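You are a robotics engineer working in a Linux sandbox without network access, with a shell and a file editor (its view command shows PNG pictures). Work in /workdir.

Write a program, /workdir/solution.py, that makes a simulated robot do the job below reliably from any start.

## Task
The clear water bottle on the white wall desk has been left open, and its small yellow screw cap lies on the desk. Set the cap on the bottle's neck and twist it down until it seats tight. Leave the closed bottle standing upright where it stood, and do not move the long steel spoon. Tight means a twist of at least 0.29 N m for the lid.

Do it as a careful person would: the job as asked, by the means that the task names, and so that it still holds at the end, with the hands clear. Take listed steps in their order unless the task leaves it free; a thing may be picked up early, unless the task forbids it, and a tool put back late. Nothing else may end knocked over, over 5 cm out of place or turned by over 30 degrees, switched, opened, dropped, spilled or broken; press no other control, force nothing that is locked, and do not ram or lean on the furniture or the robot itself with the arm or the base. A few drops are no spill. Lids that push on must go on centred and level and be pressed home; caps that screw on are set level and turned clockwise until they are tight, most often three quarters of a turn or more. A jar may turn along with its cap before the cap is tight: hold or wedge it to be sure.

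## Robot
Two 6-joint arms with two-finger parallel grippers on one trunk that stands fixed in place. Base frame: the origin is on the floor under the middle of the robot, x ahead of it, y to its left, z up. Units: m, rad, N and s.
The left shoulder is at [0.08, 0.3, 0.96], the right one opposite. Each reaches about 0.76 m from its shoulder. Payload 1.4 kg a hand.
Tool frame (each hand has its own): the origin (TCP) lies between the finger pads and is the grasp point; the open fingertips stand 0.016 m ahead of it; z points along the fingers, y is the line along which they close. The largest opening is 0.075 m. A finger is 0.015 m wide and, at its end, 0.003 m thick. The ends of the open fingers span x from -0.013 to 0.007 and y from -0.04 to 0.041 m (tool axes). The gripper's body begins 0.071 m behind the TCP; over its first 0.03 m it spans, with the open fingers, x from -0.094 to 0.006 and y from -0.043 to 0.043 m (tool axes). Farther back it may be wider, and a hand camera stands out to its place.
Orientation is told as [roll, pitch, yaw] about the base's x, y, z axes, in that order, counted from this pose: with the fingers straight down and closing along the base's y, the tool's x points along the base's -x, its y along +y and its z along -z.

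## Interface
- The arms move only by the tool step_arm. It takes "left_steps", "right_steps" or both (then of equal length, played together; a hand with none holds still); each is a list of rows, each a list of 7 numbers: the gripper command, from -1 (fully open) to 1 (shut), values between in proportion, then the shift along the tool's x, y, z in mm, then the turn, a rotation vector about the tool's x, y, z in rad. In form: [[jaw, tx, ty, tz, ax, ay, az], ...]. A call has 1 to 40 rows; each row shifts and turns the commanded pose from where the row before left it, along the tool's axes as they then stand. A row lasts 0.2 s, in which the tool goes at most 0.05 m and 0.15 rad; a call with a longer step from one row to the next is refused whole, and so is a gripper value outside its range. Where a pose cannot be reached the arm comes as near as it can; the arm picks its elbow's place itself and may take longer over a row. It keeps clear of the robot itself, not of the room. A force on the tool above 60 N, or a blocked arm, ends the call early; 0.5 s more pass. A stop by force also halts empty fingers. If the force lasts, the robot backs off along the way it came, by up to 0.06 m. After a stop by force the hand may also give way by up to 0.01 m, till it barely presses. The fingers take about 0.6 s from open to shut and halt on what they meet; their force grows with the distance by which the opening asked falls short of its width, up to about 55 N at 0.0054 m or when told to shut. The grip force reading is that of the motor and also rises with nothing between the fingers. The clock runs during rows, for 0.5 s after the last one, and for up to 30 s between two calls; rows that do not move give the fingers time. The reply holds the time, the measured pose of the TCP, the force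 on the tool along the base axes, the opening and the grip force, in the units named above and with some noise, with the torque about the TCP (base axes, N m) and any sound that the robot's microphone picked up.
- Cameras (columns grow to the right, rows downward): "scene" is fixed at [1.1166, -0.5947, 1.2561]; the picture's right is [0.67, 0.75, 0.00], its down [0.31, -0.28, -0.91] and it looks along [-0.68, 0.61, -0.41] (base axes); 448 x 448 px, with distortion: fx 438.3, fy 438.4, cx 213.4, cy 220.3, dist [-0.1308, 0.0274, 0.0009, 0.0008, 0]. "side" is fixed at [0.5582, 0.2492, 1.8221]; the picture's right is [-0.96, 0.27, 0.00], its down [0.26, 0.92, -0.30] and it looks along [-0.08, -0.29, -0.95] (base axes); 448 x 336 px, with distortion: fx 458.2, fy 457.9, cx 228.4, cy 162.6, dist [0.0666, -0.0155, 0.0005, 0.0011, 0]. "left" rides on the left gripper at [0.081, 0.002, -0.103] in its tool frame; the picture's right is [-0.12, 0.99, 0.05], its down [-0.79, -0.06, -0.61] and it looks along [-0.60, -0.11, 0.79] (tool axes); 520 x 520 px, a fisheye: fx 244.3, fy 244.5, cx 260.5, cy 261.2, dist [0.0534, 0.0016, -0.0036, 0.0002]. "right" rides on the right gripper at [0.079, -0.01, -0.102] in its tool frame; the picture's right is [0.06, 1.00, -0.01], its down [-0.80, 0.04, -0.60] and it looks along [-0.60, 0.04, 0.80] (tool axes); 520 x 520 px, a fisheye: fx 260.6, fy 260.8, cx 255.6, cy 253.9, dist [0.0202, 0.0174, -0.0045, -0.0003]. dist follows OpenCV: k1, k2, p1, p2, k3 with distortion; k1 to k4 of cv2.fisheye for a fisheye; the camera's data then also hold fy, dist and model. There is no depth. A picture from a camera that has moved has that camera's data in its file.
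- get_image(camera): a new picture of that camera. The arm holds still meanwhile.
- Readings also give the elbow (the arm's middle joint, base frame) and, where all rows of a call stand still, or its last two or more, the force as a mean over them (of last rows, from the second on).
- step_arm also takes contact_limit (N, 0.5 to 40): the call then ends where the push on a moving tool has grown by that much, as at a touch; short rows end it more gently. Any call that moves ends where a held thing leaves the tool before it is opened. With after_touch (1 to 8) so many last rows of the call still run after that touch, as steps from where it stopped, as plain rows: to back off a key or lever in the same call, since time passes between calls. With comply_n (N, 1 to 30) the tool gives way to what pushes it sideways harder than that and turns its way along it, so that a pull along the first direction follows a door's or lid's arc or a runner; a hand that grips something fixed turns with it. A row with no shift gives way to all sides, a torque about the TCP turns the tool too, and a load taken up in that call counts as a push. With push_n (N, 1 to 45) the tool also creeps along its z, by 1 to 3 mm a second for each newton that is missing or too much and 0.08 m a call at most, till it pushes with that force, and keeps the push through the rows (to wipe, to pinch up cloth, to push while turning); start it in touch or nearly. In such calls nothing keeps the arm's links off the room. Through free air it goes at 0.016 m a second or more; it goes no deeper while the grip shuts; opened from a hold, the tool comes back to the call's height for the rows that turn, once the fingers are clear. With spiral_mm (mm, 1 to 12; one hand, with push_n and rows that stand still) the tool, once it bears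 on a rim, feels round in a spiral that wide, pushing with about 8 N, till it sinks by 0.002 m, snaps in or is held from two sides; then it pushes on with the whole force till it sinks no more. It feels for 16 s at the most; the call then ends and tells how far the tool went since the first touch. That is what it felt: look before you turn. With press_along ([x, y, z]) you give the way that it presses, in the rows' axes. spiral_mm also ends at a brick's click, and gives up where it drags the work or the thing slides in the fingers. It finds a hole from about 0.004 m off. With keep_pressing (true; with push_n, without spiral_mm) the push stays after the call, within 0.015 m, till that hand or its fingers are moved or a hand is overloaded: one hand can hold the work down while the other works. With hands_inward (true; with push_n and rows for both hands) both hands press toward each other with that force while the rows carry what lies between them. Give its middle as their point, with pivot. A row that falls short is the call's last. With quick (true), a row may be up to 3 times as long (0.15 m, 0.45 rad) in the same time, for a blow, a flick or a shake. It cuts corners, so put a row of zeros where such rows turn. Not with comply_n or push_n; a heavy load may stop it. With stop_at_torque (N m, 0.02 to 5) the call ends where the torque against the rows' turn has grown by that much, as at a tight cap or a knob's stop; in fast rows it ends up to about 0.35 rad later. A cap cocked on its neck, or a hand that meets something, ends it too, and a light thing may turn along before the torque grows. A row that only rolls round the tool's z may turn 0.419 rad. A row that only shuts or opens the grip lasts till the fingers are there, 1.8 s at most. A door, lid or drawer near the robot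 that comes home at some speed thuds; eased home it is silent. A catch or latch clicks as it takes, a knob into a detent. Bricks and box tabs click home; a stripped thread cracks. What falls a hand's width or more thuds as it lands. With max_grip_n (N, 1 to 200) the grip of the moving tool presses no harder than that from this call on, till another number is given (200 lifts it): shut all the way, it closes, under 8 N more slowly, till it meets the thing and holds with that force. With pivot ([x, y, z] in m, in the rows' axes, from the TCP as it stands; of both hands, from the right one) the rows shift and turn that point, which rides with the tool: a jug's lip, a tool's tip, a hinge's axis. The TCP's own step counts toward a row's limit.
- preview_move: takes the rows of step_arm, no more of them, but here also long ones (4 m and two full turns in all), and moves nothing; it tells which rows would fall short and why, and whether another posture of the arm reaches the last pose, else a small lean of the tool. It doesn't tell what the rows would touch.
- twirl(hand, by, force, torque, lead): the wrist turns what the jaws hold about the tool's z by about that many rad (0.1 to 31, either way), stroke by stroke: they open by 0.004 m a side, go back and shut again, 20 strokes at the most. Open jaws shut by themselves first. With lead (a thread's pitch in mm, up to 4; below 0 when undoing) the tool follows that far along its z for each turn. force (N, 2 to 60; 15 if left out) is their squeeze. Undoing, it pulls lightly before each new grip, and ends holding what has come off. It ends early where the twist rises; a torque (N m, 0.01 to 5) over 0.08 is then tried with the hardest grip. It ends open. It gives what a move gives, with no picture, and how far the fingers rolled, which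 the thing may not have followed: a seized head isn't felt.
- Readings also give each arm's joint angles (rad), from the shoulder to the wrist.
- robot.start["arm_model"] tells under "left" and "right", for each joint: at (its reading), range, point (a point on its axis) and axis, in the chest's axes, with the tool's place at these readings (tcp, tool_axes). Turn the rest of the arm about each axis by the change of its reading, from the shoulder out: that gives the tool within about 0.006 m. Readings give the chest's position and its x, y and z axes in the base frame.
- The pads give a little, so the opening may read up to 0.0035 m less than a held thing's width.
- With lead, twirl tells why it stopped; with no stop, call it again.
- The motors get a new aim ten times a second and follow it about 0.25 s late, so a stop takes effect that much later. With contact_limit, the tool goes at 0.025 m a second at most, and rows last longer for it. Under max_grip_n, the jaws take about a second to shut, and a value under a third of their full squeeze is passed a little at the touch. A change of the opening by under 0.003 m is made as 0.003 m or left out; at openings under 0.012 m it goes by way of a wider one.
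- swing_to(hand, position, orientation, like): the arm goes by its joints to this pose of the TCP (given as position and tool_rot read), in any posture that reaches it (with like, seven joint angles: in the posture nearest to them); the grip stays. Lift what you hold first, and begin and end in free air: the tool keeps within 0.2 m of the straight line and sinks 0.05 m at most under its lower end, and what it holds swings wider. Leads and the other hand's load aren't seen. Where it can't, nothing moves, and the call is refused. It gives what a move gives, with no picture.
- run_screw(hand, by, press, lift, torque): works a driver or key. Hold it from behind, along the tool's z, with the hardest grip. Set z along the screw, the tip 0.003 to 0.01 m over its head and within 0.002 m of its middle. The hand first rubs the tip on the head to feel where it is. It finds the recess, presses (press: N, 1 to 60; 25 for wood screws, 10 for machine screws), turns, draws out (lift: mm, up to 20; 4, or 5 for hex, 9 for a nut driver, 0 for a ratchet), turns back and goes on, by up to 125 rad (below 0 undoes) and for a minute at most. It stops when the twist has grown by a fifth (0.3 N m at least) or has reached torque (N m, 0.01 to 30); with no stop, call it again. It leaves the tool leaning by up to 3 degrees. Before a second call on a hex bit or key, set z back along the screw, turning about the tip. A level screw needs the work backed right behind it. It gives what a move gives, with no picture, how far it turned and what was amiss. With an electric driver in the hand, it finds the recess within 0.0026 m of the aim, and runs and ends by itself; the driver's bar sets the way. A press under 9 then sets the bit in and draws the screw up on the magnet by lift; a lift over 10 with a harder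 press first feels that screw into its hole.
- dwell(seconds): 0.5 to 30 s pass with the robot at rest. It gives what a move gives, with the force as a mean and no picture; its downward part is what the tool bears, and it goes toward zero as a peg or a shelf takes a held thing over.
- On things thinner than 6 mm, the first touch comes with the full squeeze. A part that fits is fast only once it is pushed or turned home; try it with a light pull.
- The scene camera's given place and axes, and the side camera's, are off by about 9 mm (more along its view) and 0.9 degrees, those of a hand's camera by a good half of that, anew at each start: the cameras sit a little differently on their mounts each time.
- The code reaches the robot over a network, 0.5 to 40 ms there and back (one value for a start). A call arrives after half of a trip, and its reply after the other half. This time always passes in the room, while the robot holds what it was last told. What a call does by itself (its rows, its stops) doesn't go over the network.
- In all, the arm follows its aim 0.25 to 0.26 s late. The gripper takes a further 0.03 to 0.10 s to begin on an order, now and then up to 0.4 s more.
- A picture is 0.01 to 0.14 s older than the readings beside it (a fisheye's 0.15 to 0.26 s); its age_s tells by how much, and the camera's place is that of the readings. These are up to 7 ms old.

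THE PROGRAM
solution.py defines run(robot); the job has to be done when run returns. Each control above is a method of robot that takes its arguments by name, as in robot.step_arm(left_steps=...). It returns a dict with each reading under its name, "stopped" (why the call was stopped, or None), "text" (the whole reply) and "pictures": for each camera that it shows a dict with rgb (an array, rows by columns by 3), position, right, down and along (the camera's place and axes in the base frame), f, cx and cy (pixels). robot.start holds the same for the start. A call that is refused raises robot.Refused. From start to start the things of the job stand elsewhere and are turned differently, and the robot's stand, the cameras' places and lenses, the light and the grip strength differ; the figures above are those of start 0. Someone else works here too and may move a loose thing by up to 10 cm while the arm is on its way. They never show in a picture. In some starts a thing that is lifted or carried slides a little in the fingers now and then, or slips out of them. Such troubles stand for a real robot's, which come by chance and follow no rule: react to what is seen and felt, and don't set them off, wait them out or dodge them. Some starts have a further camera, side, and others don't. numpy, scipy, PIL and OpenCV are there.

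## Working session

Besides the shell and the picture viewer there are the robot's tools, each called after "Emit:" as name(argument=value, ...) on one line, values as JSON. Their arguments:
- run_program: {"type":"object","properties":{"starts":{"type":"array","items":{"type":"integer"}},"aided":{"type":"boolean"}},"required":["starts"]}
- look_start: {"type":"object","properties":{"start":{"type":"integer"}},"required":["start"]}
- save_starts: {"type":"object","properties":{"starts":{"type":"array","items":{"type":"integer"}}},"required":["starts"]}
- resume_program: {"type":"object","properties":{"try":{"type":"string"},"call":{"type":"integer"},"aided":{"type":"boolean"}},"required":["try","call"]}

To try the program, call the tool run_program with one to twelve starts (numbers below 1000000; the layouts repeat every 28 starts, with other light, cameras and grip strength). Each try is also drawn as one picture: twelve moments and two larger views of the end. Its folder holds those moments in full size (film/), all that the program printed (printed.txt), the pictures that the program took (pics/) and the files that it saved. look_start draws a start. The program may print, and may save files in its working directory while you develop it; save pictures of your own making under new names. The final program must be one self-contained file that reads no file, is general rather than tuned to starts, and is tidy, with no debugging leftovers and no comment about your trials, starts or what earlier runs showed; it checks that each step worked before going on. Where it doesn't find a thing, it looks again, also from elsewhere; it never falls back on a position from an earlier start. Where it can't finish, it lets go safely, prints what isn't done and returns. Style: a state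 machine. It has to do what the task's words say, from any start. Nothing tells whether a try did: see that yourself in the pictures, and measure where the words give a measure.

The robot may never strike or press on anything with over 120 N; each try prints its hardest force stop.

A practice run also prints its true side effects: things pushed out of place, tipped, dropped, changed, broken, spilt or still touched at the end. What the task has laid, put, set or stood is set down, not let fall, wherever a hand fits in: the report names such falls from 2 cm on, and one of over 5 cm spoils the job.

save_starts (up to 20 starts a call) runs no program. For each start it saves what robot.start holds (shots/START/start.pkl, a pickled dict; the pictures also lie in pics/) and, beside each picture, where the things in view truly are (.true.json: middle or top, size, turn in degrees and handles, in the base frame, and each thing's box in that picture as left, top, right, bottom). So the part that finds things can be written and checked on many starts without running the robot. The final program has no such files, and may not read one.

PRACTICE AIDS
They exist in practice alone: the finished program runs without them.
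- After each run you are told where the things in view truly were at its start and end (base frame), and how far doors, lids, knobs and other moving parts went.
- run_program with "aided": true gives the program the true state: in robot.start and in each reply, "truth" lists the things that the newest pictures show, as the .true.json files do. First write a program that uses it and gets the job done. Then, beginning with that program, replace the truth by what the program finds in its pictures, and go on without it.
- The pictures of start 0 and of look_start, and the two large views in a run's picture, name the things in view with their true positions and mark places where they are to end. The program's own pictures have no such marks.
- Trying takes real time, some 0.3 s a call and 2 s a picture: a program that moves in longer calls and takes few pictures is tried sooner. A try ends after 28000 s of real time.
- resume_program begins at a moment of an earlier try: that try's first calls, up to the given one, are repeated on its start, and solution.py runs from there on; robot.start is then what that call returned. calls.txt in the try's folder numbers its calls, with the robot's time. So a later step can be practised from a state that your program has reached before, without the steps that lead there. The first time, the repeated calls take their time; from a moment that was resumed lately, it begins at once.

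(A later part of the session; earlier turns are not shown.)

```bash
cd /workdir; cat dev/parts/p8_job.py | head -520
```

```text
# ------------------------------------------------------------------ the job

# where the left hand looks over the desk from (the right one: mirrored): position, heading and lean
LOOKOUTS = [([0.37, 0.27, 1.08], rad(-20), rad(38)), ([0.36, 0.11, 1.08], rad(0), rad(28)),
            ([0.38, 0.38, 1.07], rad(-38), rad(30))]
NARROW = 0.048              # the opening round the cap
GENTLE = 14                 # N on the carried bottle: if it slid out, a hard pinch could flick it over
FIRM, TIGHT = 0.35, 0.55    # N m over the twist that the running thread and the joints' friction show
PATIENCE = 10               # troubles after which it only clears up


def along_view(picture, seen, guess, trust):
    """A better guess: a picture tells the direction well, and the distance only so far as it is trusted."""
    eye = picture.position
    return eye + unit(seen - eye) * (trust * norm(seen - eye) + (1 - trust) * norm(guess - eye))


def heading_of(pose):
    return np.arctan2(pose.axes[1, 2], pose.axes[0, 2])


class Job:
    """The state machine: each state does a step, checks it and gives the next state.

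    The near hand handles the cap. The far one watches it being set on and holds the bottle.
    """

    def __init__(self, robot):
        self.near, self.far = Arm(robot, "left"), Arm(robot, "right")
        self.ring = self.cap = None     # where the near hand sees the neck's ring and the cap
        self.far_ring = None            # where the far hand sees the ring
        self.surveyed = None            # where the ring was at the last survey,
        self.aside = self.bare = None   # the cap from there, and the bare desk round it
        self.place = None               # where the bottle is to stand for the work
        self.heading, self.lean = None, CAP_LEANS[0]    # of the hand that takes the cap
        self.stood = None               # where the ring was before the bottle was touched
        self.carrying = None            # "bottle" or "cap", while the near hand has it off its support
        self.held = None                # where that ring or cap is in the hand
        self.capped = self.tight = self.checked = False
        self.turned, self.twists = 0.0, []      # how far the cap was turned, and the twists felt on the way
        self.troubles = 0

    # -- helpers

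    @property
    def shifted(self):
        return self.stood is not None and norm((self.ring - self.stood)[:2]) > 0.015

    @property
    def elsewhere(self):
        """After each trouble the hands look from a little elsewhere: in this direction."""
        return min(self.troubles, 1) * level(2.4 * self.troubles)

    def room(self, arm):
        other = self.far if arm is self.near else self.near
        balls = other.balls(other.posture)
        if self.ring is None:
            return Room(balls, BALL_RADII, 0.0)
        bottle = room_round(self.ring)
        return Room(np.vstack([balls, bottle.middles]), np.hstack([BALL_RADII, bottle.radii]), bottle.floor + 0.02)

    def swing(self, arm, pose):
        arm.swing(pose, self.room(arm))

    def go_to_lookout(self, arm, number=0):
        position, heading, lean = LOOKOUTS[number]
        position = (position + 0.025 * self.elsewhere) * [1, arm.side, 1]
        self.swing(arm, Pose(position, arm.skew @ attitude(heading * arm.side, lean)))

    def look_out(self, arm, number, sightings):
        """Adds what a lookout shows to the sightings, nearest first. Until the work begins it shares out the hands."""
        self.go_to_lookout(arm, number)
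        sighting = sight(arm.look())
        if sighting is not None:
            D(' sight', arm.name, number, mm(sighting.bottle.ring), round(sighting.bottle.match, 2), sighting.bottle.capped, None if sighting.aside is None else mm(sighting.aside))  #D
            sightings.append(sighting)
            sightings.sort(key=lambda sighting: sighting.distance)
            ring = sightings[0].bottle.ring
            if self.stood is None and not self.carrying and ring[1] * self.near.side < 0:
                self.near, self.far = self.far, self.near

    def close_in(self, arm, locate, point, local, axes, gaps, tolerance):
        """Brings the hand's point `local` to a thing, along the fingers and looking again at each gap."""
        for gap in gaps:
            arm.move(pose_holding(point, local + gap * Z, axes), step=0.012 if gap else 0.006, free=gap > 0)
            point = locate(arm.look(), point)
        for _ in range(5):
            miss = point - arm.pose.place(local)
            D('  miss', mm(miss @ axes))  #D
            if np.all(np.abs(miss @ axes) < tolerance):
                arm.relax()
                return point
            arm.nudge(local, miss, [HEADING, SHOULDER, PITCH], weights=(0.6, 0.6, 0.6), tries=6)
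            point = locate(arm.look(), point)
        raise Trouble(f"the {arm.name} hand does not get to its grip")

    def see_cap(self, picture, guess, reach=0.012):
        """The cap on the desk or on the neck."""
        cap = fit_cap(picture, guess, np.array([0.3, 1]) * reach * picture.scale(guess), distance_known=self.capped)
        D('  cap', mm(cap.point - guess), round(cap.share, 2), dg(cap.axis[:2]))  #D
        if cap.share < (0.5 if self.capped else 0.7) or norm(cap.point - guess) > 2 * reach:
            raise Trouble("the cap is not where it was")
        return along_view(picture, cap.point, guess, 0.35 if self.capped else 1.0)

    def see_held(self, picture):
        """Checks that the cap is in the fingers, and follows it where it slides."""
        guess = self.near.pose.place(self.held)
        cap = fit_cap(picture, guess, (6, 16))
        D('    in hand', mm(self.near.pose.local(cap.point) - cap_grip(self.lean)), round(cap.share, 2), dg(cap.axis[:2]), self.near.width)  #D
        if cap.share < 0.5 or not self.near.holds(2 * CAP.radius):
            raise Trouble("the cap is not in the fingers as it was")
        self.held = self.near.pose.local(along_view(picture, cap.point, guess, 0.2))
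        return cap

    def see_ring(self, picture, guess, reach=0.012):
        """Shut fingers hide the ring's sides, and with them how far it is."""
        ring = fit_top(picture, guess, CLOSED if self.tight else LOOSE if self.capped else RING, reach)
        D('  ring', mm(ring.point - guess), round(ring.share, 2))  #D
        gripped = self.near.jaw == 1
        seen = along_view(picture, ring.point, guess, 0.0 if gripped else 1.0)
        if ring.share < (0.3 if gripped else 0.4 if self.capped else 0.55) or norm(seen - guess) > 2 * reach:
            raise Trouble("the bottle is not where it was")
        return along_view(picture, seen, guess, 0.5)

    def see_bottle(self, picture):
        bottle = fit_bottle(picture, self.ring, 0.04)
        D('  bottle', mm(bottle.ring - self.ring), round(bottle.match, 2), dg(bottle.axis[:2]), bottle.capped, self.tr())  #D
        if bottle.match < 0.3:
            raise Trouble("the bottle is not where it was")
        return bottle

    def carry_bottle(self, goal):
        """Takes the bottle by its top, carries it low over the desk without turning it and stands it down.

        It goes in short hops and looks after each, so that a bottle that has slid is not dragged over.
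        """
        arm, heading = self.near, self.near.link.bearing((self.ring + goal) / 2)
        height, radius = (SCREWED_ON, CAP.radius) if self.capped else (NECK_HEIGHT, NECK_RADIUS)
        at = lambda ring, lean, gap: pose_holding(ring + height * UP, NECK_GRIP + gap * Z, attitude(heading, lean))
        lean = least_lean(arm, lambda lean: [at(ring + [0.008, 0, 2 * LIFT], lean, gap)
                                             for ring in (self.ring, goal) for gap in (0, STANDOFF)], rad(32))
        axes = attitude(heading, lean)
        D('carry', mm(goal - self.ring), dg(lean))  #D
        self.swing(arm, at(self.ring, lean, STANDOFF))
        self.ring = self.close_in(arm, self.see_ring, self.see_ring(arm.look(), self.ring, 0.025),
                                  NECK_GRIP - height * axes[2], axes, (0.04, 0.015, 0), 0.003)
        if self.stood is None:
            self.stood = self.ring
        arm.shut(GENTLE)
        D('  width', arm.width)  #D
        if not arm.holds(2 * radius):
            raise Trouble("the fingers missed the bottle's neck")
        gripped = arm.pose.local(self.see_ring(arm.look(), self.ring))
        self.carrying, self.held = "bottle", gripped
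        goal = np.array([*goal[:2], self.ring[2]])
        arm.bear(3.4)
        for place in np.linspace(self.ring, goal, int(norm(goal - self.ring) / HOP) + 2):
            arm.carry(pose_holding(place + LIFT * UP, self.held, axes))
            self.held = arm.pose.local(self.see_ring(arm.look(), arm.pose.place(self.held)))
            D('  lifted', round(arm.load, 1), mm(arm.pose.place(self.held) - place), mm(norm(self.held - gripped)), self.tr())  #D
            if norm(self.held - gripped) > 0.008 or not arm.holds(2 * radius):
                raise Trouble("the bottle slides out of the fingers")
        self.stand_bottle(goal)

    def stand_bottle(self, goal):
        arm = self.near
        arm.move(arm.pose.shifted(goal - arm.pose.place(self.held)), step=0.004, free=False)
        arm.bear(-1.0)
        self.ring = arm.pose.place(self.held)
        D('  down', mm(self.ring - goal), arm.force, self.tr())  #D
        arm.relax()
        arm.open()
        self.carrying = None
        arm.back_off(STANDOFF)

    def gauge(self):
        """Where the held cap is from the ring, and its axis. The far hand's view tells the depth of the near one's."""
        first = self.near.look()
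        cap = self.see_held(first)
        ring = fit_ring(first, self.ring, cap, 12)
        if ring.share > 0.4:
            self.ring = along_view(first, ring.point, self.ring, 0.5)
        offset, axis = self.near.pose.place(self.held) - self.ring, cap.axis
        second = self.far.look().with_glare()
        far_cap = fit_cap(second, self.far_ring + offset, (1, 4, 8, 16), axis)
        far_ring = fit_ring(second, self.far_ring, far_cap, 5)
        D('    shares', *np.round([cap.share, ring.share, far_cap.share, far_ring.share], 2), dg(cap.axis[:2]), dg(far_cap.axis[:2]), mm(offset))  #D
        if min(far_cap.share, far_ring.share) > 0.6:
            self.far_ring = along_view(second, far_ring.point, self.far_ring, 0.0)
            seen = crossing([first.position - self.ring, second.position - self.far_ring],
                            [cap.point - first.position, far_cap.point - second.position])
            self.ring = self.ring - 0.7 * (seen - offset)
            self.held = self.near.pose.local(self.ring + seen)
            offset, axis = seen, unit(2 * axis + far_cap.axis)
        elif ring.share <= 0.4:
            raise Trouble("the bottle is not where it was")
        D('  gauge', mm(offset), self.tr())  #D
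        return offset, axis

    def post_watch(self):
        """Puts the far hand's camera before the neck."""
        arm = self.far
        self.swing(arm, watch_pose(arm, self.ring))
        bottle = self.see_bottle(arm.look())
        self.far_ring = arm.level_by(bottle.axis)(bottle.ring)

    def grip_cap(self, cap, heading, gaps):
        """Grips the cap where it sits on the neck."""
        arm, axes = self.near, attitude(heading, self.lean)
        cap = self.close_in(arm, self.see_cap, self.see_cap(arm.look(), cap), cap_grip(self.lean), axes, gaps, 0.0025)
        arm.shut(45)
        if not arm.holds(2 * CAP.radius):
            raise Trouble("the fingers missed the cap")
        self.held, self.ring = arm.pose.local(cap), cap - SCREWED_ON * UP

    # -- states

    def rise(self):
        for arm in (self.near, self.far):
            position = arm.pose.position
            arm.move(Pose(position + 0.13 * UP, attitude(arm.link.bearing(position), rad(10))), step=0.025)
        return self.survey

    def survey(self):
        """Finds bottle, cap and bare desk from several lookouts."""
        sightings = []
        for arm in (self.near, self.far):
            self.look_out(arm, 0, sightings)
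        for arm in (self.near, self.far):
            for number in range(1, len(LOOKOUTS)):
                self.look_out(arm, number, sightings)
            asides = [sighting.aside for sighting in sightings if sighting.aside is not None]
            if asides or sightings and (self.carrying or sightings[0].bottle.capped):
                break
            self.go_to_lookout(arm)
        if not sightings:
            raise Trouble("the bottle is not to be seen")
        self.ring, self.surveyed = sightings[0].bottle.ring, None
        self.bare = np.any([sighting.bare for sighting in sightings], axis=0)
        if not self.carrying:
            self.cap, self.aside = None, np.median(asides, axis=0) if asides else None
        return self.study

    def study(self):
        """Looks at the bottle from close by, which also tells the upright and whether the cap is on."""
        arm, heading = self.near, self.near.link.bearing(self.ring) + rad(12) * self.elsewhere[1]
        view = lambda lean: [pose_holding(self.ring, 0.135 * Z, attitude(heading, lean))]
        self.swing(arm, view(least_lean(arm, view, rad(32)))[0])
        picture = arm.look()
        bottle = self.see_bottle(picture)
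        cap = None if bottle.capped or self.carrying else find_cap(picture, bottle)
        levelled = arm.level_by(bottle.axis)
        self.ring, self.capped = levelled(bottle.ring), bottle.capped
        self.tight &= self.capped
        if self.surveyed is None:
            self.surveyed = self.ring
        if cap is not None:
            self.cap = levelled(cap)
        elif self.cap is None and self.aside is not None:
            self.cap = self.ring + self.aside
        return self.plan

    def plan(self):
        bare = ndimage.shift(self.bare, (self.surveyed - self.ring)[:2] / CELL, order=0)
        quitting = self.troubles > PATIENCE
        if self.carrying:
            if workable(self.near, self.far, self.ring, self.lean) and not quitting:
                return self.bring_cap
            self.cap, self.heading = plan_rest(self.near, self.ring, self.cap, bare, self.lean)
            return self.lay_cap
        loose = self.capped and not self.tight      # then the bottle cannot be carried by its top
        if self.tight or quitting:
            self.checked = True
            return self.put_back if self.shifted and not loose else self.leave
        if loose:
            self.lean = max([self.lean, *CAP_LEANS], key=lambda lean: workable(self.near, self.far, self.ring, lean))
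            return self.resume
        if self.cap is None:
            raise Trouble("the cap is not to be seen")
        self.place, self.heading, self.lean = plan_work(self.near, self.far, self.ring, self.cap, bare)
        D(' plan', mm(self.ring), mm(self.cap), dg(self.heading - self.near.link.bearing(self.cap)), mm(self.place - self.ring), dg(self.lean))  #D
        return self.shift_bottle if norm(self.place - self.ring) > 0 else self.pick_cap

    def shift_bottle(self):
        self.carry_bottle(self.place)
        return self.study

    def pick_cap(self):
        arm, axes, grip = self.near, attitude(self.heading, self.lean), cap_grip(self.lean)
        self.swing(arm, pose_holding(self.cap, grip + STANDOFF * Z, axes))
        self.cap = self.see_cap(arm.look(), self.cap, 0.025)
        arm.open(NARROW)
        self.cap = self.close_in(arm, self.see_cap, self.cap, grip, axes, (0.035, 0.012, 0), 0.002)
        arm.shut(40)
        D('  width', arm.width)  #D
        if not arm.holds(2 * CAP.radius):
            raise Trouble("the fingers missed the cap")
        self.carrying, self.held = "cap", arm.pose.local(self.cap)
        arm.back_off(STANDOFF)
        self.see_held(arm.look())
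        D('  held', mm(self.held - grip), self.tr())  #D
        return self.bring_cap

    def lay_cap(self):
        arm = self.near
        target = pose_holding(self.cap, self.held, attitude(self.heading, self.lean))
        self.swing(arm, target.shifted(-STANDOFF * target.axes[:, 2]))
        arm.move(target.shifted(0.012 * UP))
        arm.nudge(self.held, -0.035 * UP, [SHOULDER], tries=1)
        self.cap = arm.pose.place(self.held)
        arm.relax()
        arm.open(NARROW)
        self.carrying = None
        arm.back_off(STANDOFF)
        arm.open()
        return self.study

    def bring_cap(self):
        """Holds the cap over the neck, in view of both hands, so that it is level once the shoulder lowers it."""
        arm, heading = self.near, headings(self.near, self.far, self.ring)[1]
        tip = tipping(UP - 0.02 / arm.link.distance(self.ring) * level(arm.link.bearing(self.ring)))
        over = lambda lean, height: pose_holding(self.ring + height * UP, self.held, tip @ attitude(heading, lean))
        self.swing(arm, over(self.lean, 0.04).shifted(-0.05 * attitude(heading, self.lean)[:, 2]))
        picture = arm.look()
        ring = fit_ring(picture, self.ring, self.see_held(picture), 30)
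        D('  ring', mm(ring.point - self.ring), round(ring.share, 2))  #D
        if ring.share < 0.5:
            raise Trouble("the bottle is not where it was")
        self.ring = along_view(picture, ring.point, self.ring, 0.5)
        self.post_watch()
        arm.move(over(self.lean, ON_RIM + 0.018))
        tilt = self.gauge()[1] @ tip @ level(heading)
        if abs(tilt) > rad(2.5):
            lean = least_lean(arm, lambda lean: [over(lean, ON_RIM + 0.01)], self.lean + tilt)
            D('  level', dg(tilt), dg(lean - self.lean))  #D
            arm.move(over(lean, ON_RIM + 0.016))
        return self.seat_cap

    def seat_cap(self):
        """Lines the cap up just over the rim and lowers it, until it goes on."""
        arm, hover = self.near, (ON_RIM + 0.005) * UP
        offset = self.gauge()[0]
        if self.stood is None:
            self.stood = self.ring
        for _ in range(36):
            if norm(offset[:2]) < 0.0009 and offset[2] < hover[2] + 0.004 or offset[2] < ON_RIM - 0.002:
                arm.nudge(self.held, (SET_ON - 0.009 - offset[2]) * UP, [SHOULDER], (0, 0, 1), tries=1)
            elif offset[2] < ON_RIM + 0.002:
                arm.nudge(self.held, hover - offset, [SHOULDER], (0, 0, 0.3))
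            else:
                arm.nudge(self.held, hover - offset, [HEADING, SHOULDER, PITCH], (1, 1, 0.3))
            offset = self.gauge()[0]
            if offset[2] < (SET_ON + ON_RIM) / 2 and norm(offset[:2]) < 0.005:
                self.carrying, self.capped, self.turned = None, True, 0.0
                return self.hold_bottle
        raise Trouble("the cap does not go onto the neck")

    def resume(self):
        """Takes the work up again where the cap is on the neck already."""
        self.go_to_lookout(self.near)
        self.post_watch()
        return self.hold_bottle

    def hold_bottle(self):
        arm = self.far
        starts = [hold_pose(arm, self.far_ring, lean, HOLD_GAPS[0]) for lean in HOLD_LEANS]
        axes = max(starts, key=lambda pose: min(arm.solve(pose)[1], 0.03)).axes

        def see_body(picture, guess):
            """From close by, where the hand shades the label, only its sides count."""
            close = norm(guess - arm.pose.position) < 0.045
            bottle = fit_body(picture, Bottle(guess - HOLD_HEIGHT * UP, UP), 0.006 if close else 0.012)
            change = bottle.at(HOLD_HEIGHT) - guess
            D('  body', mm(change @ axes), round(bottle.match, 2), dg(bottle.axis[:2]))  #D
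            if close:
                return guess + 0.7 * axes[:, 1] * (change @ axes[:, 1])
            if bottle.match < 0.35:
                raise Trouble("the bottle is not where it was")
            return guess + change

        body = self.far_ring + HOLD_HEIGHT * UP
        self.close_in(arm, see_body, body, np.zeros(3), axes, HOLD_GAPS, [0.008, 0.003, 0.012])
        arm.shut(35)
        D('  width', arm.width, self.tr())  #D
        if not arm.holds(2 * BODY_RADIUS):
            raise Trouble("the fingers missed the bottle")
        return self.twist if self.near.holds(2 * CAP.radius) else self.reach_cap

    def reach_cap(self):
        arm, cap = self.near, self.ring + SCREWED_ON * UP
        heading = headings(arm, self.far, self.ring)[1]
        self.swing(arm, pose_holding(cap, cap_grip(self.lean) + 0.05 * Z, attitude(heading, self.lean)))
        cap = self.see_ring(arm.look(), self.ring, 0.025) + SCREWED_ON * UP
        arm.open(NARROW)
        self.grip_cap(cap, heading, (0.025, 0))
        return self.twist

    def twist(self):
        """One clockwise stroke about the neck, bit by bit and pressing lightly, until the twist rises."""
        arm = self.near
        start, middle = arm.pose, arm.pose.place(self.held)
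        stroke = heading_of(start) - headings(arm, self.far, self.ring)[2]
        out = []  #D
        angle, rise = 0.0, [0.0]
        while angle < stroke and not self.tight:
            angle += rad(2.5 if rise[-1] < 0.25 else 1.25)
            pose = start.turned(-angle * UP, middle).shifted(-0.004 * UP)
            if arm.solve(pose)[1] < 0:
                break
            arm.follow([pose], rest=0, free=False)
            self.twists.append((arm.moment + np.cross(arm.pose.position - middle, arm.force))[2])
            out.append('%d' % round(100 * self.twists[-1]))  #D
            rise = np.array(self.twists[-10:]) - np.percentile(self.twists, 30)
            self.tight = rise[-1] > TIGHT or rise.min() > FIRM
        self.turned += heading_of(start) - heading_of(arm.pose)
        D('  twist', *out, '|', dg(self.turned), mm(arm.pose.place(self.held) - middle), arm.width, self.tr())  #D
        arm.relax()
        arm.open(NARROW)
        if self.tight:
            return self.let_go
        if self.turned > rad(720):
            self.turned = 0.0
            raise Trouble("the cap does not get tight")
        return self.regrip

    def regrip(self):
        cap, heading = self.ring + SCREWED_ON * UP, headings(self.near, self.far, self.ring)[0]
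        self.near.move(pose_holding(cap, cap_grip(self.lean), attitude(heading, self.lean)))
        self.grip_cap(cap, heading, ())
        return self.twist

    def let_go(self):
        self.near.open()
        self.near.back_off(0.07, rise=0.02)
        self.far.relax()
        self.far.open()
        self.far.back_off(0.11)
        self.go_to_lookout(self.far)
        return self.study

    def put_back(self):
        self.checked = False
        self.carry_bottle(self.stood)
        return self.study

    def leave(self):
        for arm in (self.near, self.far):
            self.go_to_lookout(arm)
        self.near.look(), self.far.look()  #D
        return None

    def recover(self):
        """Gets both hands clear without dropping anything; a loose cap stays in the fingers."""
        arm = self.near
        arm.send([], rest=3)
        if self.carrying == "bottle" and arm.width > NECK_RADIUS:
            self.stand_bottle(arm.pose.place(self.held) * [1, 1, 0] + self.ring * UP)
        if not (self.carrying == "cap" and arm.holds(2 * CAP.radius)):
            self.carrying = None
        for arm in (self.near, self.far):
            arm.relax()
            if arm is self.near and self.carrying:
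                arm.nudge(self.held, 0.025 * UP, [SHOULDER], (0, 0, 0.2))
            else:
                arm.open()
            if self.room(arm).clearance(arm.balls(arm.posture)) < 0.04:
                arm.back_off(0.1)
        return self.survey if self.troubles <= PATIENCE + 2 else self.give_up

    def give_up(self):
        if self.carrying:
            self.lay_cap()
        return self.leave

    def after(self, trouble):
        """The state that follows a trouble."""
        print("Trouble:", trouble)
        D('TROUBLE', trouble, self.tr())  #D
        self.troubles += 1
        self.checked = False
        return self.recover if self.troubles <= PATIENCE + 5 else None

    def report(self):
        undone = [text for wrong, text in (
            (not self.capped, "the cap is not on the bottle"),
            (not self.tight, "the cap is not tight"),
            (self.shifted, "the bottle is not back where it stood"),
            (not self.checked, "the bottle was not seen standing at the end")) if wrong]
        if undone:
            print("Not done:", "; ".join(undone))
        else:
            print(f"Done: the cap was turned by {np.degrees(self.turned):.0f} degrees, until the twist read "
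                  f"{self.twists[-1]:.2f} N m, and the bottle stands where it stood.")


def run(robot):
    robot = Spy(robot)  #D
    job = Job(robot)
    Job.tr = lambda self: truth_line(robot)  #D
    inject(job, robot)  #D
    state = job.rise
    while state:
        robot.tag = state.__name__; D(state.__name__)  #D
        try:
            state = state()
        except (Trouble, np.linalg.LinAlgError) as trouble:
            state = job.after(trouble)
        except Exception:  #D
            robot.save(); raise  #D
    job.report()
    robot.save()  #D
```

```bash
cd /workdir; cat dev/parts/p0_head.py dev/parts/p3_camera.py dev/parts/p5_things.py
```

```text
"""Screws the yellow cap onto the water bottle.

The hands' cameras find bottle and cap. If the bottle stands where the hands
cannot both work on it, it is first shifted a little. The near hand picks the
cap up and sets it on the neck, while the far one watches from the side. Then
the far hand holds the bottle and the near one turns the cap, stroke by stroke,
until the twist rises. A shifted bottle is put back where it stood.

The state machine is the class Job at the end. Units: m, rad, N.
"""
from typing import NamedTuple

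import cv2
import numpy as np
from scipy import ndimage
from scipy.spatial.transform import Rotation


# ---------------------------------------------------------------- pictures

class Picture:
    """A picture with its camera."""

    def __init__(self, data):
        self.rgb = np.asarray(data["rgb"], np.float32)
        self.position = np.array(data["position"], float)
        self.axes = Rotation.from_matrix(np.array([data["right"], data["down"], data["along"]]).T).as_matrix()
        self.focal = np.array([data["f"], data.get("fy", data["f"])])
        self.middle = np.array([data["cx"], data["cy"]])
        self.fisheye = data.get("model") == "fisheye"
        self.dist = np.array(data.get("dist", np.zeros(5)), float)
        red, green, blue = np.moveaxis(self.rgb, -1, 0)
        self.grey = (red + green + blue) / 3
        self.yellow = (red + green) / 2 - blue
        self.tint = 150 * self.yellow / (self.grey + 60)        # yellowness that shade changes little
        self.green = green - (red + blue) / 2
        self.band = self.yellow                                 # where the neck's yellow band is sought

    def with_glare(self):
        """Before the darker wall, the white glare on the band can be counted as part of it."""
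        glare = np.maximum(self.grey - cv2.medianBlur(self.grey.astype(np.uint8), 31) - 30, 0)
        self.band = self.yellow + 0.6 * glare
        return self

    def project(self, points):
        x, y, z = np.moveaxis((np.asarray(points) - self.position) @ self.axes, -1, 0)
        k = self.dist
        if self.fisheye:
            off = np.hypot(x, y) + 1e-12
            angle = np.arctan2(off, z)
            gain = angle * np.polyval([*k[3::-1], 1], np.minimum(angle, 1.5) ** 2) / off
            flat = x * gain, y * gain
        else:
            x, y = x / np.maximum(z, 1e-3), y / np.maximum(z, 1e-3)
            rr = np.minimum(x * x + y * y, 2.0)
            gain = np.polyval([k[4], k[1], k[0], 1], rr)
            flat = (x * gain + 2 * k[2] * x * y + k[3] * (rr + 2 * x * x),
                    y * gain + 2 * k[3] * x * y + k[2] * (rr + 2 * y * y))
        return np.stack(flat, -1) * self.focal + self.middle

    def rays(self, pixels):
        flat = ((np.asarray(pixels, float) - self.middle) / self.focal).reshape(-1, 1, 2)
        undistort = cv2.fisheye.undistortPoints if self.fisheye else cv2.undistortPoints
        flat = undistort(flat, np.eye(3), self.dist).reshape(np.shape(pixels))
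        return unit(np.concatenate([flat, np.ones_like(flat[..., :1])], -1)) @ self.axes.T

    def shows(self, pixels, border=2):
        inside = np.all((pixels > border) & (pixels < np.array(self.grey.shape[::-1]) - 1 - border), -1)
        return inside & (norm((pixels - self.middle) / self.focal) < 1.12)

    def scale(self, point):
        """Pixels per metre at a point."""
        return self.focal[0] / norm(point - self.position)

    def contour(self, points, tangents, inside):
        """Pixels of contour points and the normals there, which point away from `inside`."""
        pixels = self.project(points)
        normals = unit(self.project(points + 1e-4 * tangents) - pixels)[..., ::-1] * [1, -1]
        flip = np.sum(normals * (pixels - self.project(inside)), -1) < 0
        return pixels, np.where(flip[..., None], -normals, normals)


def sample(image, pixels):
    if image.ndim == 3:
        return np.stack([sample(channel, pixels) for channel in np.moveaxis(image, -1, 0)], -1)
    return ndimage.map_coordinates(image, [pixels[..., 1], pixels[..., 0]], order=1, mode="nearest")


def blur(image, sigma):
    return cv2.GaussianBlur(image, (0, 0), sigma)


SIDE_POINTS = 6


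class Puck(NamedTuple):
    """A short cylinder whose outline can be seen up to `arc` to either side of its front."""
    radius: float
    height: float
    rounding: float = 0.0
    arc: float = np.pi

    def outline(self, eye, middle, axis):
        """Points of the outline, those of the two straight sides last, and their tangents."""
        sight = eye - middle
        front = unit(sight - axis * (sight @ axis))
        around = lambda angle: np.cos(angle) * front + np.sin(angle) * np.cross(axis, front)
        outward = around(np.linspace(-self.arc, self.arc, 61)[:, None])
        points, tangents = [], []
        for end, bevel in ((-1, 0.0), (1, self.rounding)):
            seen = outward[(outward @ sight > self.radius) != (end * (sight @ axis) > self.height / 2)]
            edge = (self.radius - bevel) * seen + end * (self.height / 2 - bevel) * axis
            away = unit(np.cross(np.cross(axis, seen), sight - edge))
            points.append(edge + bevel * away * np.sign(np.sum(away * edge, -1))[:, None])
            tangents.append(np.cross(axis, seen))
        graze = np.arccos(min(self.radius / (sight @ front), 1.0))
        rises = np.linspace(-0.35 * self.height, 0.35 * self.height - self.rounding / 2, SIDE_POINTS)[:, None]
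        for angle in (-graze, graze):
            points.append(self.radius * around(angle) + rises * axis)
            tangents.append(np.tile(axis, (len(rises), 1)))
        return middle + np.concatenate(points), np.concatenate(tangents)


class Fit(NamedTuple):
    point: np.ndarray
    axis: np.ndarray
    share: float        # of the outline that lies on an edge
    contrast: float     # how fast the picture falls across those edges, per pixel


def seek_puck(picture, image, puck, guess, axis, radius, depths, sides=1.0):
    """Where, within `radius` pixels of a guess, a puck fits best. Its straight sides count so many times."""
    sight = guess - picture.position
    right = unit(np.cross(sight, picture.axes[:, 1]))
    across = np.stack([right, unit(np.cross(sight, right))]) / picture.scale(guess)
    steps = np.arange(-radius, radius + 0.1, max(1.0, radius / 20))
    grid = np.stack(np.meshgrid(steps, steps), -1).reshape(-1, 2)
    best = -np.inf, guess
    for depth in depths:
        middle = picture.position + sight * depth
        pixels, normals = picture.contour(*puck.outline(picture.position, middle, axis), middle)
        middles = middle + depth * grid @ across
        probes = pixels + (picture.project(middles) - picture.project(middle))[:, None]
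        fall = sample(image, probes - 1.2 * normals) - sample(image, probes + 1.2 * normals)
        weights = np.where(np.arange(len(pixels))[::-1] < 2 * SIDE_POINTS, sides, 1.0)
        scores = np.average(np.tanh(fall / 40), axis=1, weights=weights)
        best = max(best, (scores.max(), middles[scores.argmax()]), key=lambda pair: pair[0])
    return best[1]


def fit_puck(picture, image, puck, guess, axis, reaches, tilt=1e-4, depth=0.02):
    """Moves a puck until `image` falls across its outline. `tilt` and `depth` tell how freely.

    A colour image falls where it goes from the colour inside to that outside.
    """
    point, given = np.array(guess, float), axis
    ray = unit(point - picture.position)
    stiffness = np.diag(np.array([0.02, 0.02, 0.02, tilt, tilt]) ** -2.0)
    stiffness[:3, :3] += np.outer(ray, ray) / depth ** 2
    for reach in reaches:
        points, tangents = puck.outline(picture.position, point, axis)
        pixels, normals = picture.contour(points, tangents, point)
        steps = np.arange(-reach, reach + 0.01, 0.25)
        probes, across = pixels[:, None] + steps[:, None] * normals[:, None], 0.75 * normals[:, None]
        fall = (sample(image, probes - across) - sample(image, probes + across)) / 1.5
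        if image.ndim == 3:
            change = unit(sample(image, pixels - 2.5 * normals) - sample(image, pixels + 2.5 * normals))
            fall = np.sum(fall * change[:, None], -1)
        fall = ndimage.gaussian_filter1d(fall, 1.5, axis=1, mode="nearest")
        best = np.argmax(fall * np.exp(-0.5 * (steps / reach) ** 2), axis=1)
        contrast = fall[np.arange(len(best)), best]
        peak = np.maximum(fall - 0.8 * contrast[:, None], 0) * (np.abs(steps - steps[best, None]) <= 1) + 1e-9
        offsets = (peak @ steps) / peak.sum(1)
        usable = picture.shows(pixels) & (contrast > 3)
        if usable.sum() < 8:
            return Fit(point, axis, 0.0, 0.0)
        hinges = tipping(axis).T[:2]
        motions = [*np.eye(3), *(np.cross(hinge, points - point) for hinge in hinges)]
        slopes = np.stack([np.sum((picture.project(points + 1e-4 * motion) - pixels) * normals, -1) * 1e4
                           for motion in motions], -1)
        trust = usable * np.minimum(contrast / np.median(contrast[usable]), 1)
        pull = stiffness @ [0, 0, 0, *(hinges @ np.cross(axis, given))]
        change = np.zeros(5)
        for spread in np.array([1.0, 0.5, 0.25, 0.25]) * reach:
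            weighted = slopes.T * trust / (1 + ((offsets - slopes @ change) / spread) ** 2) ** 2
            change = np.linalg.solve(weighted @ slopes + stiffness, weighted @ offsets + pull)
        point, axis = point + change[:3], turn(change[3:] @ hinges) @ axis
    good = usable & (np.abs(offsets - slopes @ change) < 0.8)
    return Fit(point, axis, good.mean(), np.median(contrast[good]) if good.any() else 0.0)


def crossing(origins, directions):
    """The point nearest to some lines."""
    across = [np.eye(3) - np.outer(ray, ray) for ray in unit(directions)]
    return np.linalg.solve(sum(across), sum(part @ origin for part, origin in zip(across, origins)))


# an open finger's outline as the hand's camera sees it: slanted edge, tip and back (tool axes)
FINGER_OUTLINE = np.array([[-0.0355, 0.038, -0.022], [-0.0086, 0.038, 0.016], [0.005, 0.038, 0.016],
                           [0.005, 0.0402, 0.016], [0.005, 0.0443, -0.008], [0.005, 0.057, -0.04]])
MOUNT_DOUBT = np.array([0.003, 0.003, 0.006])       # of a hand camera's place, in its own axes


def edges_of(picture):
    """The edges in a picture, as products of slopes, so that those of several pictures can be added."""
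    image = np.sqrt(blur(picture.rgb, 0.7) + 4)
    dx, dy = cv2.Sobel(image, cv2.CV_32F, 1, 0), cv2.Sobel(image, cv2.CV_32F, 0, 1)
    return np.stack([dx * dx, 2 * dx * dy, dy * dy]).mean(-1) / ((dx * dx + dy * dy).mean(-1) + 1e-6) ** 0.75


def mount_error(picture, tool, edges):
    """How far the hand's camera sits from where it is said to be (tool axes), told by the open fingers' edges."""
    points, tangents = [], []
    for corners in (FINGER_OUTLINE, FINGER_OUTLINE * [1, -1, 1]):
        for a, b, count in zip(corners, corners[1:], (14, 4, 3, 9, 7)):
            points += [a + (b - a) * (i + 0.5) / count for i in range(count)]
            tangents += [unit(b - a)] * count
    points = tool.place(points)
    x, y = picture.contour(points, np.array(tangents) @ tool.axes.T, tool.position)[1].T
    best = np.zeros(3)
    for reach, count in ((4.0, 29), (0.35, 9), (0.12, 7)):
        steps = np.linspace(-reach, reach, count)
        errors = best + np.stack(np.meshgrid(steps, steps, steps), -1).reshape(-1, 3)
        pixels = picture.project(points - (errors * MOUNT_DOUBT @ picture.axes.T)[:, None])
        scores = sum(sample(image, pixels) @ weight for image, weight in zip(edges, (x * x, x * y, y * y)))
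        best = errors[np.argmax(scores * (1 - 0.006 * norm(errors) ** 2))]
    return best * MOUNT_DOUBT @ picture.axes.T @ tool.axes


# ------------------------------------------------------- the bottle and cap

CAP = Puck(0.0155, 0.013, rounding=0.003)
RING = Puck(0.016, 0.0045, arc=rad(115))    # the yellow band left on the neck
LOOSE = Puck(0.0157, 0.0217, rounding=0.003)        # that band together with the cap, which is only set on
CLOSED = Puck(0.0157, 0.0192, rounding=0.003)       # the same with the cap screwed down
NECK_RADIUS, WATER_RADIUS, BODY_RADIUS = 0.013, 0.031, 0.032
# heights along the bottle, from the middle of the ring
MOUTH, WATER, LABEL_TOP, LABEL_FOOT, FOOT = 0.013, -0.070, -0.090, -0.140, -0.1985
ON_RIM, SET_ON, SCREWED_ON = MOUTH + CAP.height / 2, 0.0132, 0.011      # of the cap's middle
# the distances at which they are sought, as shares of the guessed one
CAP_DEPTHS, RING_DEPTHS = (0.85, 0.92, 1.0, 1.08, 1.16), np.geomspace(0.85, 1.16, 9)


def yellowness(picture, puck, middle):
    """The usual tint within a puck's outline."""
    rim = puck.outline(picture.position, middle, UP)[0] - middle
    return np.median(sample(picture.tint, picture.project(middle + np.linspace(0.2, 0.8, 4)[:, None, None] * rim)))


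def fit_cap(picture, guess, radii, axis=UP, distance_known=True):
    """The best fit of the cap, sought within each of some radii (pixels) of a guess."""
    depths, depth = ((1.0,), 0.0005) if distance_known else (CAP_DEPTHS, 0.02)
    fits = []
    for radius in radii:
        start = seek_puck(picture, picture.tint, CAP, guess, axis, radius, depths)
        rough = fit_puck(picture, picture.tint, CAP, start, axis, (4, 3), depth=depth)
        fits.append(fit_puck(picture, picture.rgb, CAP, rough.point, axis, (3, 2, 2), tilt=rad(8)))
    return max(fits, key=lambda fit: fit.share)


def over_ring(top):
    return (top.height - RING.height) / 2


def image_of(picture, top):
    """Glare on the bare neck must not pass for a cap."""
    return picture.band if top == RING else picture.yellow


def fit_top(picture, guess, top, reach):
    """The ring within `reach` of a guess, where the bottle's top is RING, LOOSE or CLOSED."""
    image, rise = image_of(picture, top), over_ring(top) * UP
    start = seek_puck(picture, image, top, guess + rise, UP, reach * picture.scale(guess), RING_DEPTHS, sides=3)
    fit = fit_puck(picture, image, top, start, UP, (3, 3, 2, 2))
    return fit._replace(point=fit.point - rise)


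def fit_ring(picture, guess, cap, radius):
    """The ring under a cap. Close under it only its lower edge shows, which doesn't tell how far it is."""
    pixels, normals = picture.contour(*CAP.outline(picture.position, cap.point, cap.axis), cap.point)
    hull = cv2.convexHull(np.rint(pixels + 1.5 * normals).astype(np.int32))
    image = cv2.fillConvexPoly(picture.band.copy(), hull, 0)
    if cap.point[2] - guess[2] < MOUTH + 0.009:
        puck, depths, depth, sides = RING._replace(arc=rad(80)), (1.0,), 1e-5, 1
    else:
        puck, depths, depth, sides = RING, RING_DEPTHS, 0.02, 3
    start = seek_puck(picture, image, RING, guess, UP, radius, depths, sides)
    return fit_puck(picture, image, puck, start, UP, (3, 3, 2, 2), depth=depth)


def label_match(picture, rings, axis, tilts):
    """For each place of the ring and tilt of the bottle: how well label and water match, up to 1."""
    sight = picture.position - rings.mean(0)
    front = unit(sight - axis * (sight @ axis))
    side = np.cross(axis, front)
    graze = np.arccos(min(BODY_RADIUS / (sight @ front), 0.9))
    rotations = turn(tilts).transpose(0, 2, 1)

    def fall(image, points, tangents, inside):
        points, tangents, inside = (np.atleast_2d(v) @ rotations for v in (points, tangents, inside))
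        pixels, normals = picture.contour(rings[:, None] + points, tangents, rings[:, None] + inside)
        return picture.shows(pixels) * (sample(image, pixels - normals) - sample(image, pixels + normals))

    def circle(height, radius, arc, inward):
        angles = np.linspace(-arc, arc, 15)[:, None]
        outward = np.cos(angles) * front + np.sin(angles) * side
        points = radius * outward + height * axis
        return points, np.cross(axis, outward), points + 0.005 * inward * axis if inward else height * axis

    spine = np.tile(np.linspace(LABEL_TOP, LABEL_FOOT, 8), 2)[:, None] * axis
    flank = BODY_RADIUS * (np.cos(graze) * front + np.repeat([[-1], [1]], 8, 0) * np.sin(graze) * side)
    marks = [fall(picture.grey, *circle(LABEL_TOP, BODY_RADIUS, 0.9 * graze, -1)) / 40,
             fall(picture.green, *circle(LABEL_FOOT, BODY_RADIUS, 0.9 * graze, 1)) / 12,
             np.abs(fall(picture.grey, spine + flank, np.tile(axis, (16, 1)), spine)) / 40]
    if sight @ axis > WATER + 0.05:
        marks.append(-fall(picture.grey, *circle(WATER, WATER_RADIUS, 1.2 * graze, 0)) / 40)
    return np.mean([np.tanh(mark).mean(1) for mark in marks], axis=0)


class Bottle(NamedTuple):
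    ring: np.ndarray
    axis: np.ndarray
    match: float = 0.0
    capped: bool = False

    def at(self, height):
        return self.ring + height * self.axis


def fit_label(picture, ring, axis=UP, span=rad(9)):
    """The bottle that hangs on a ring seen at about this place."""
    ray, distance = unit(ring - picture.position), norm(ring - picture.position)
    doubt = distance ** 2 * (0.06 if ray @ axis < -0.2 else 0.25)
    toward = unit(np.cross(ray, axis))
    directions = np.stack([toward, np.cross(axis, toward)])
    depth, tilt, reach = 0.0, np.zeros(3), np.array([span, span, 2.4 * doubt])
    for counts in np.array([[9, 9, 3], [3, 3, 2], [2, 2, 2], [2, 2, 2]]):
        grid = np.stack(np.meshgrid(*(np.linspace(-1, 1, 2 * n + 1) for n in counts)), -1).reshape(-1, 3) * reach
        tilts, depths = tilt + grid[:, :2] @ directions, depth + grid[:, 2]
        match = label_match(picture, ring + depths[:, None] * ray, axis, tilts)
        best = np.argmax(match - 0.02 * (depths / doubt) ** 2 - 0.05 * (norm(tilts) / rad(9)) ** 2)
        tilt, depth, reach = tilts[best], depths[best], 1.2 * reach / counts
    return Bottle(ring + depth * ray, turn(tilt) @ axis, match[best])


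def fit_body(picture, bottle, span):
    """The bottle by its label alone, for when the ring is hidden or near."""
    middle = (LABEL_TOP + LABEL_FOOT) / 2
    ray = unit(bottle.at(middle) - picture.position)
    side = unit(np.cross(ray, bottle.axis))
    down, ahead = np.cross(ray, side), np.cross(bottle.axis, side)
    state, reach = np.zeros(5), np.array([span, span, span, rad(4), rad(4)])
    for counts in np.array([[8, 8, 2, 1, 0], [2, 2, 2, 2, 0], [2, 2, 2, 1, 1], [1, 1, 1, 1, 1], [1, 1, 1, 1, 1]]):
        steps = (np.arange(-n, n + 1) / max(n, 1) for n in counts)
        states = state + np.stack(np.meshgrid(*steps), -1).reshape(-1, 5) * reach
        tilts = states[:, 3:] @ [ahead, side]
        rings = bottle.at(middle) + states[:, :3] @ [side, down, ray] - middle * (turn(tilts) @ bottle.axis)
        match = label_match(picture, rings, bottle.axis, tilts)
        best = np.argmax(match - 0.01 * np.sum((states / [span, span, span, rad(4), rad(2)]) ** 2, -1))
        state, reach = states[best], np.where(counts > 0, reach / np.maximum(counts, 1.7), reach)
    return Bottle(rings[best], turn(tilts[best]) @ bottle.axis, match[best])
```

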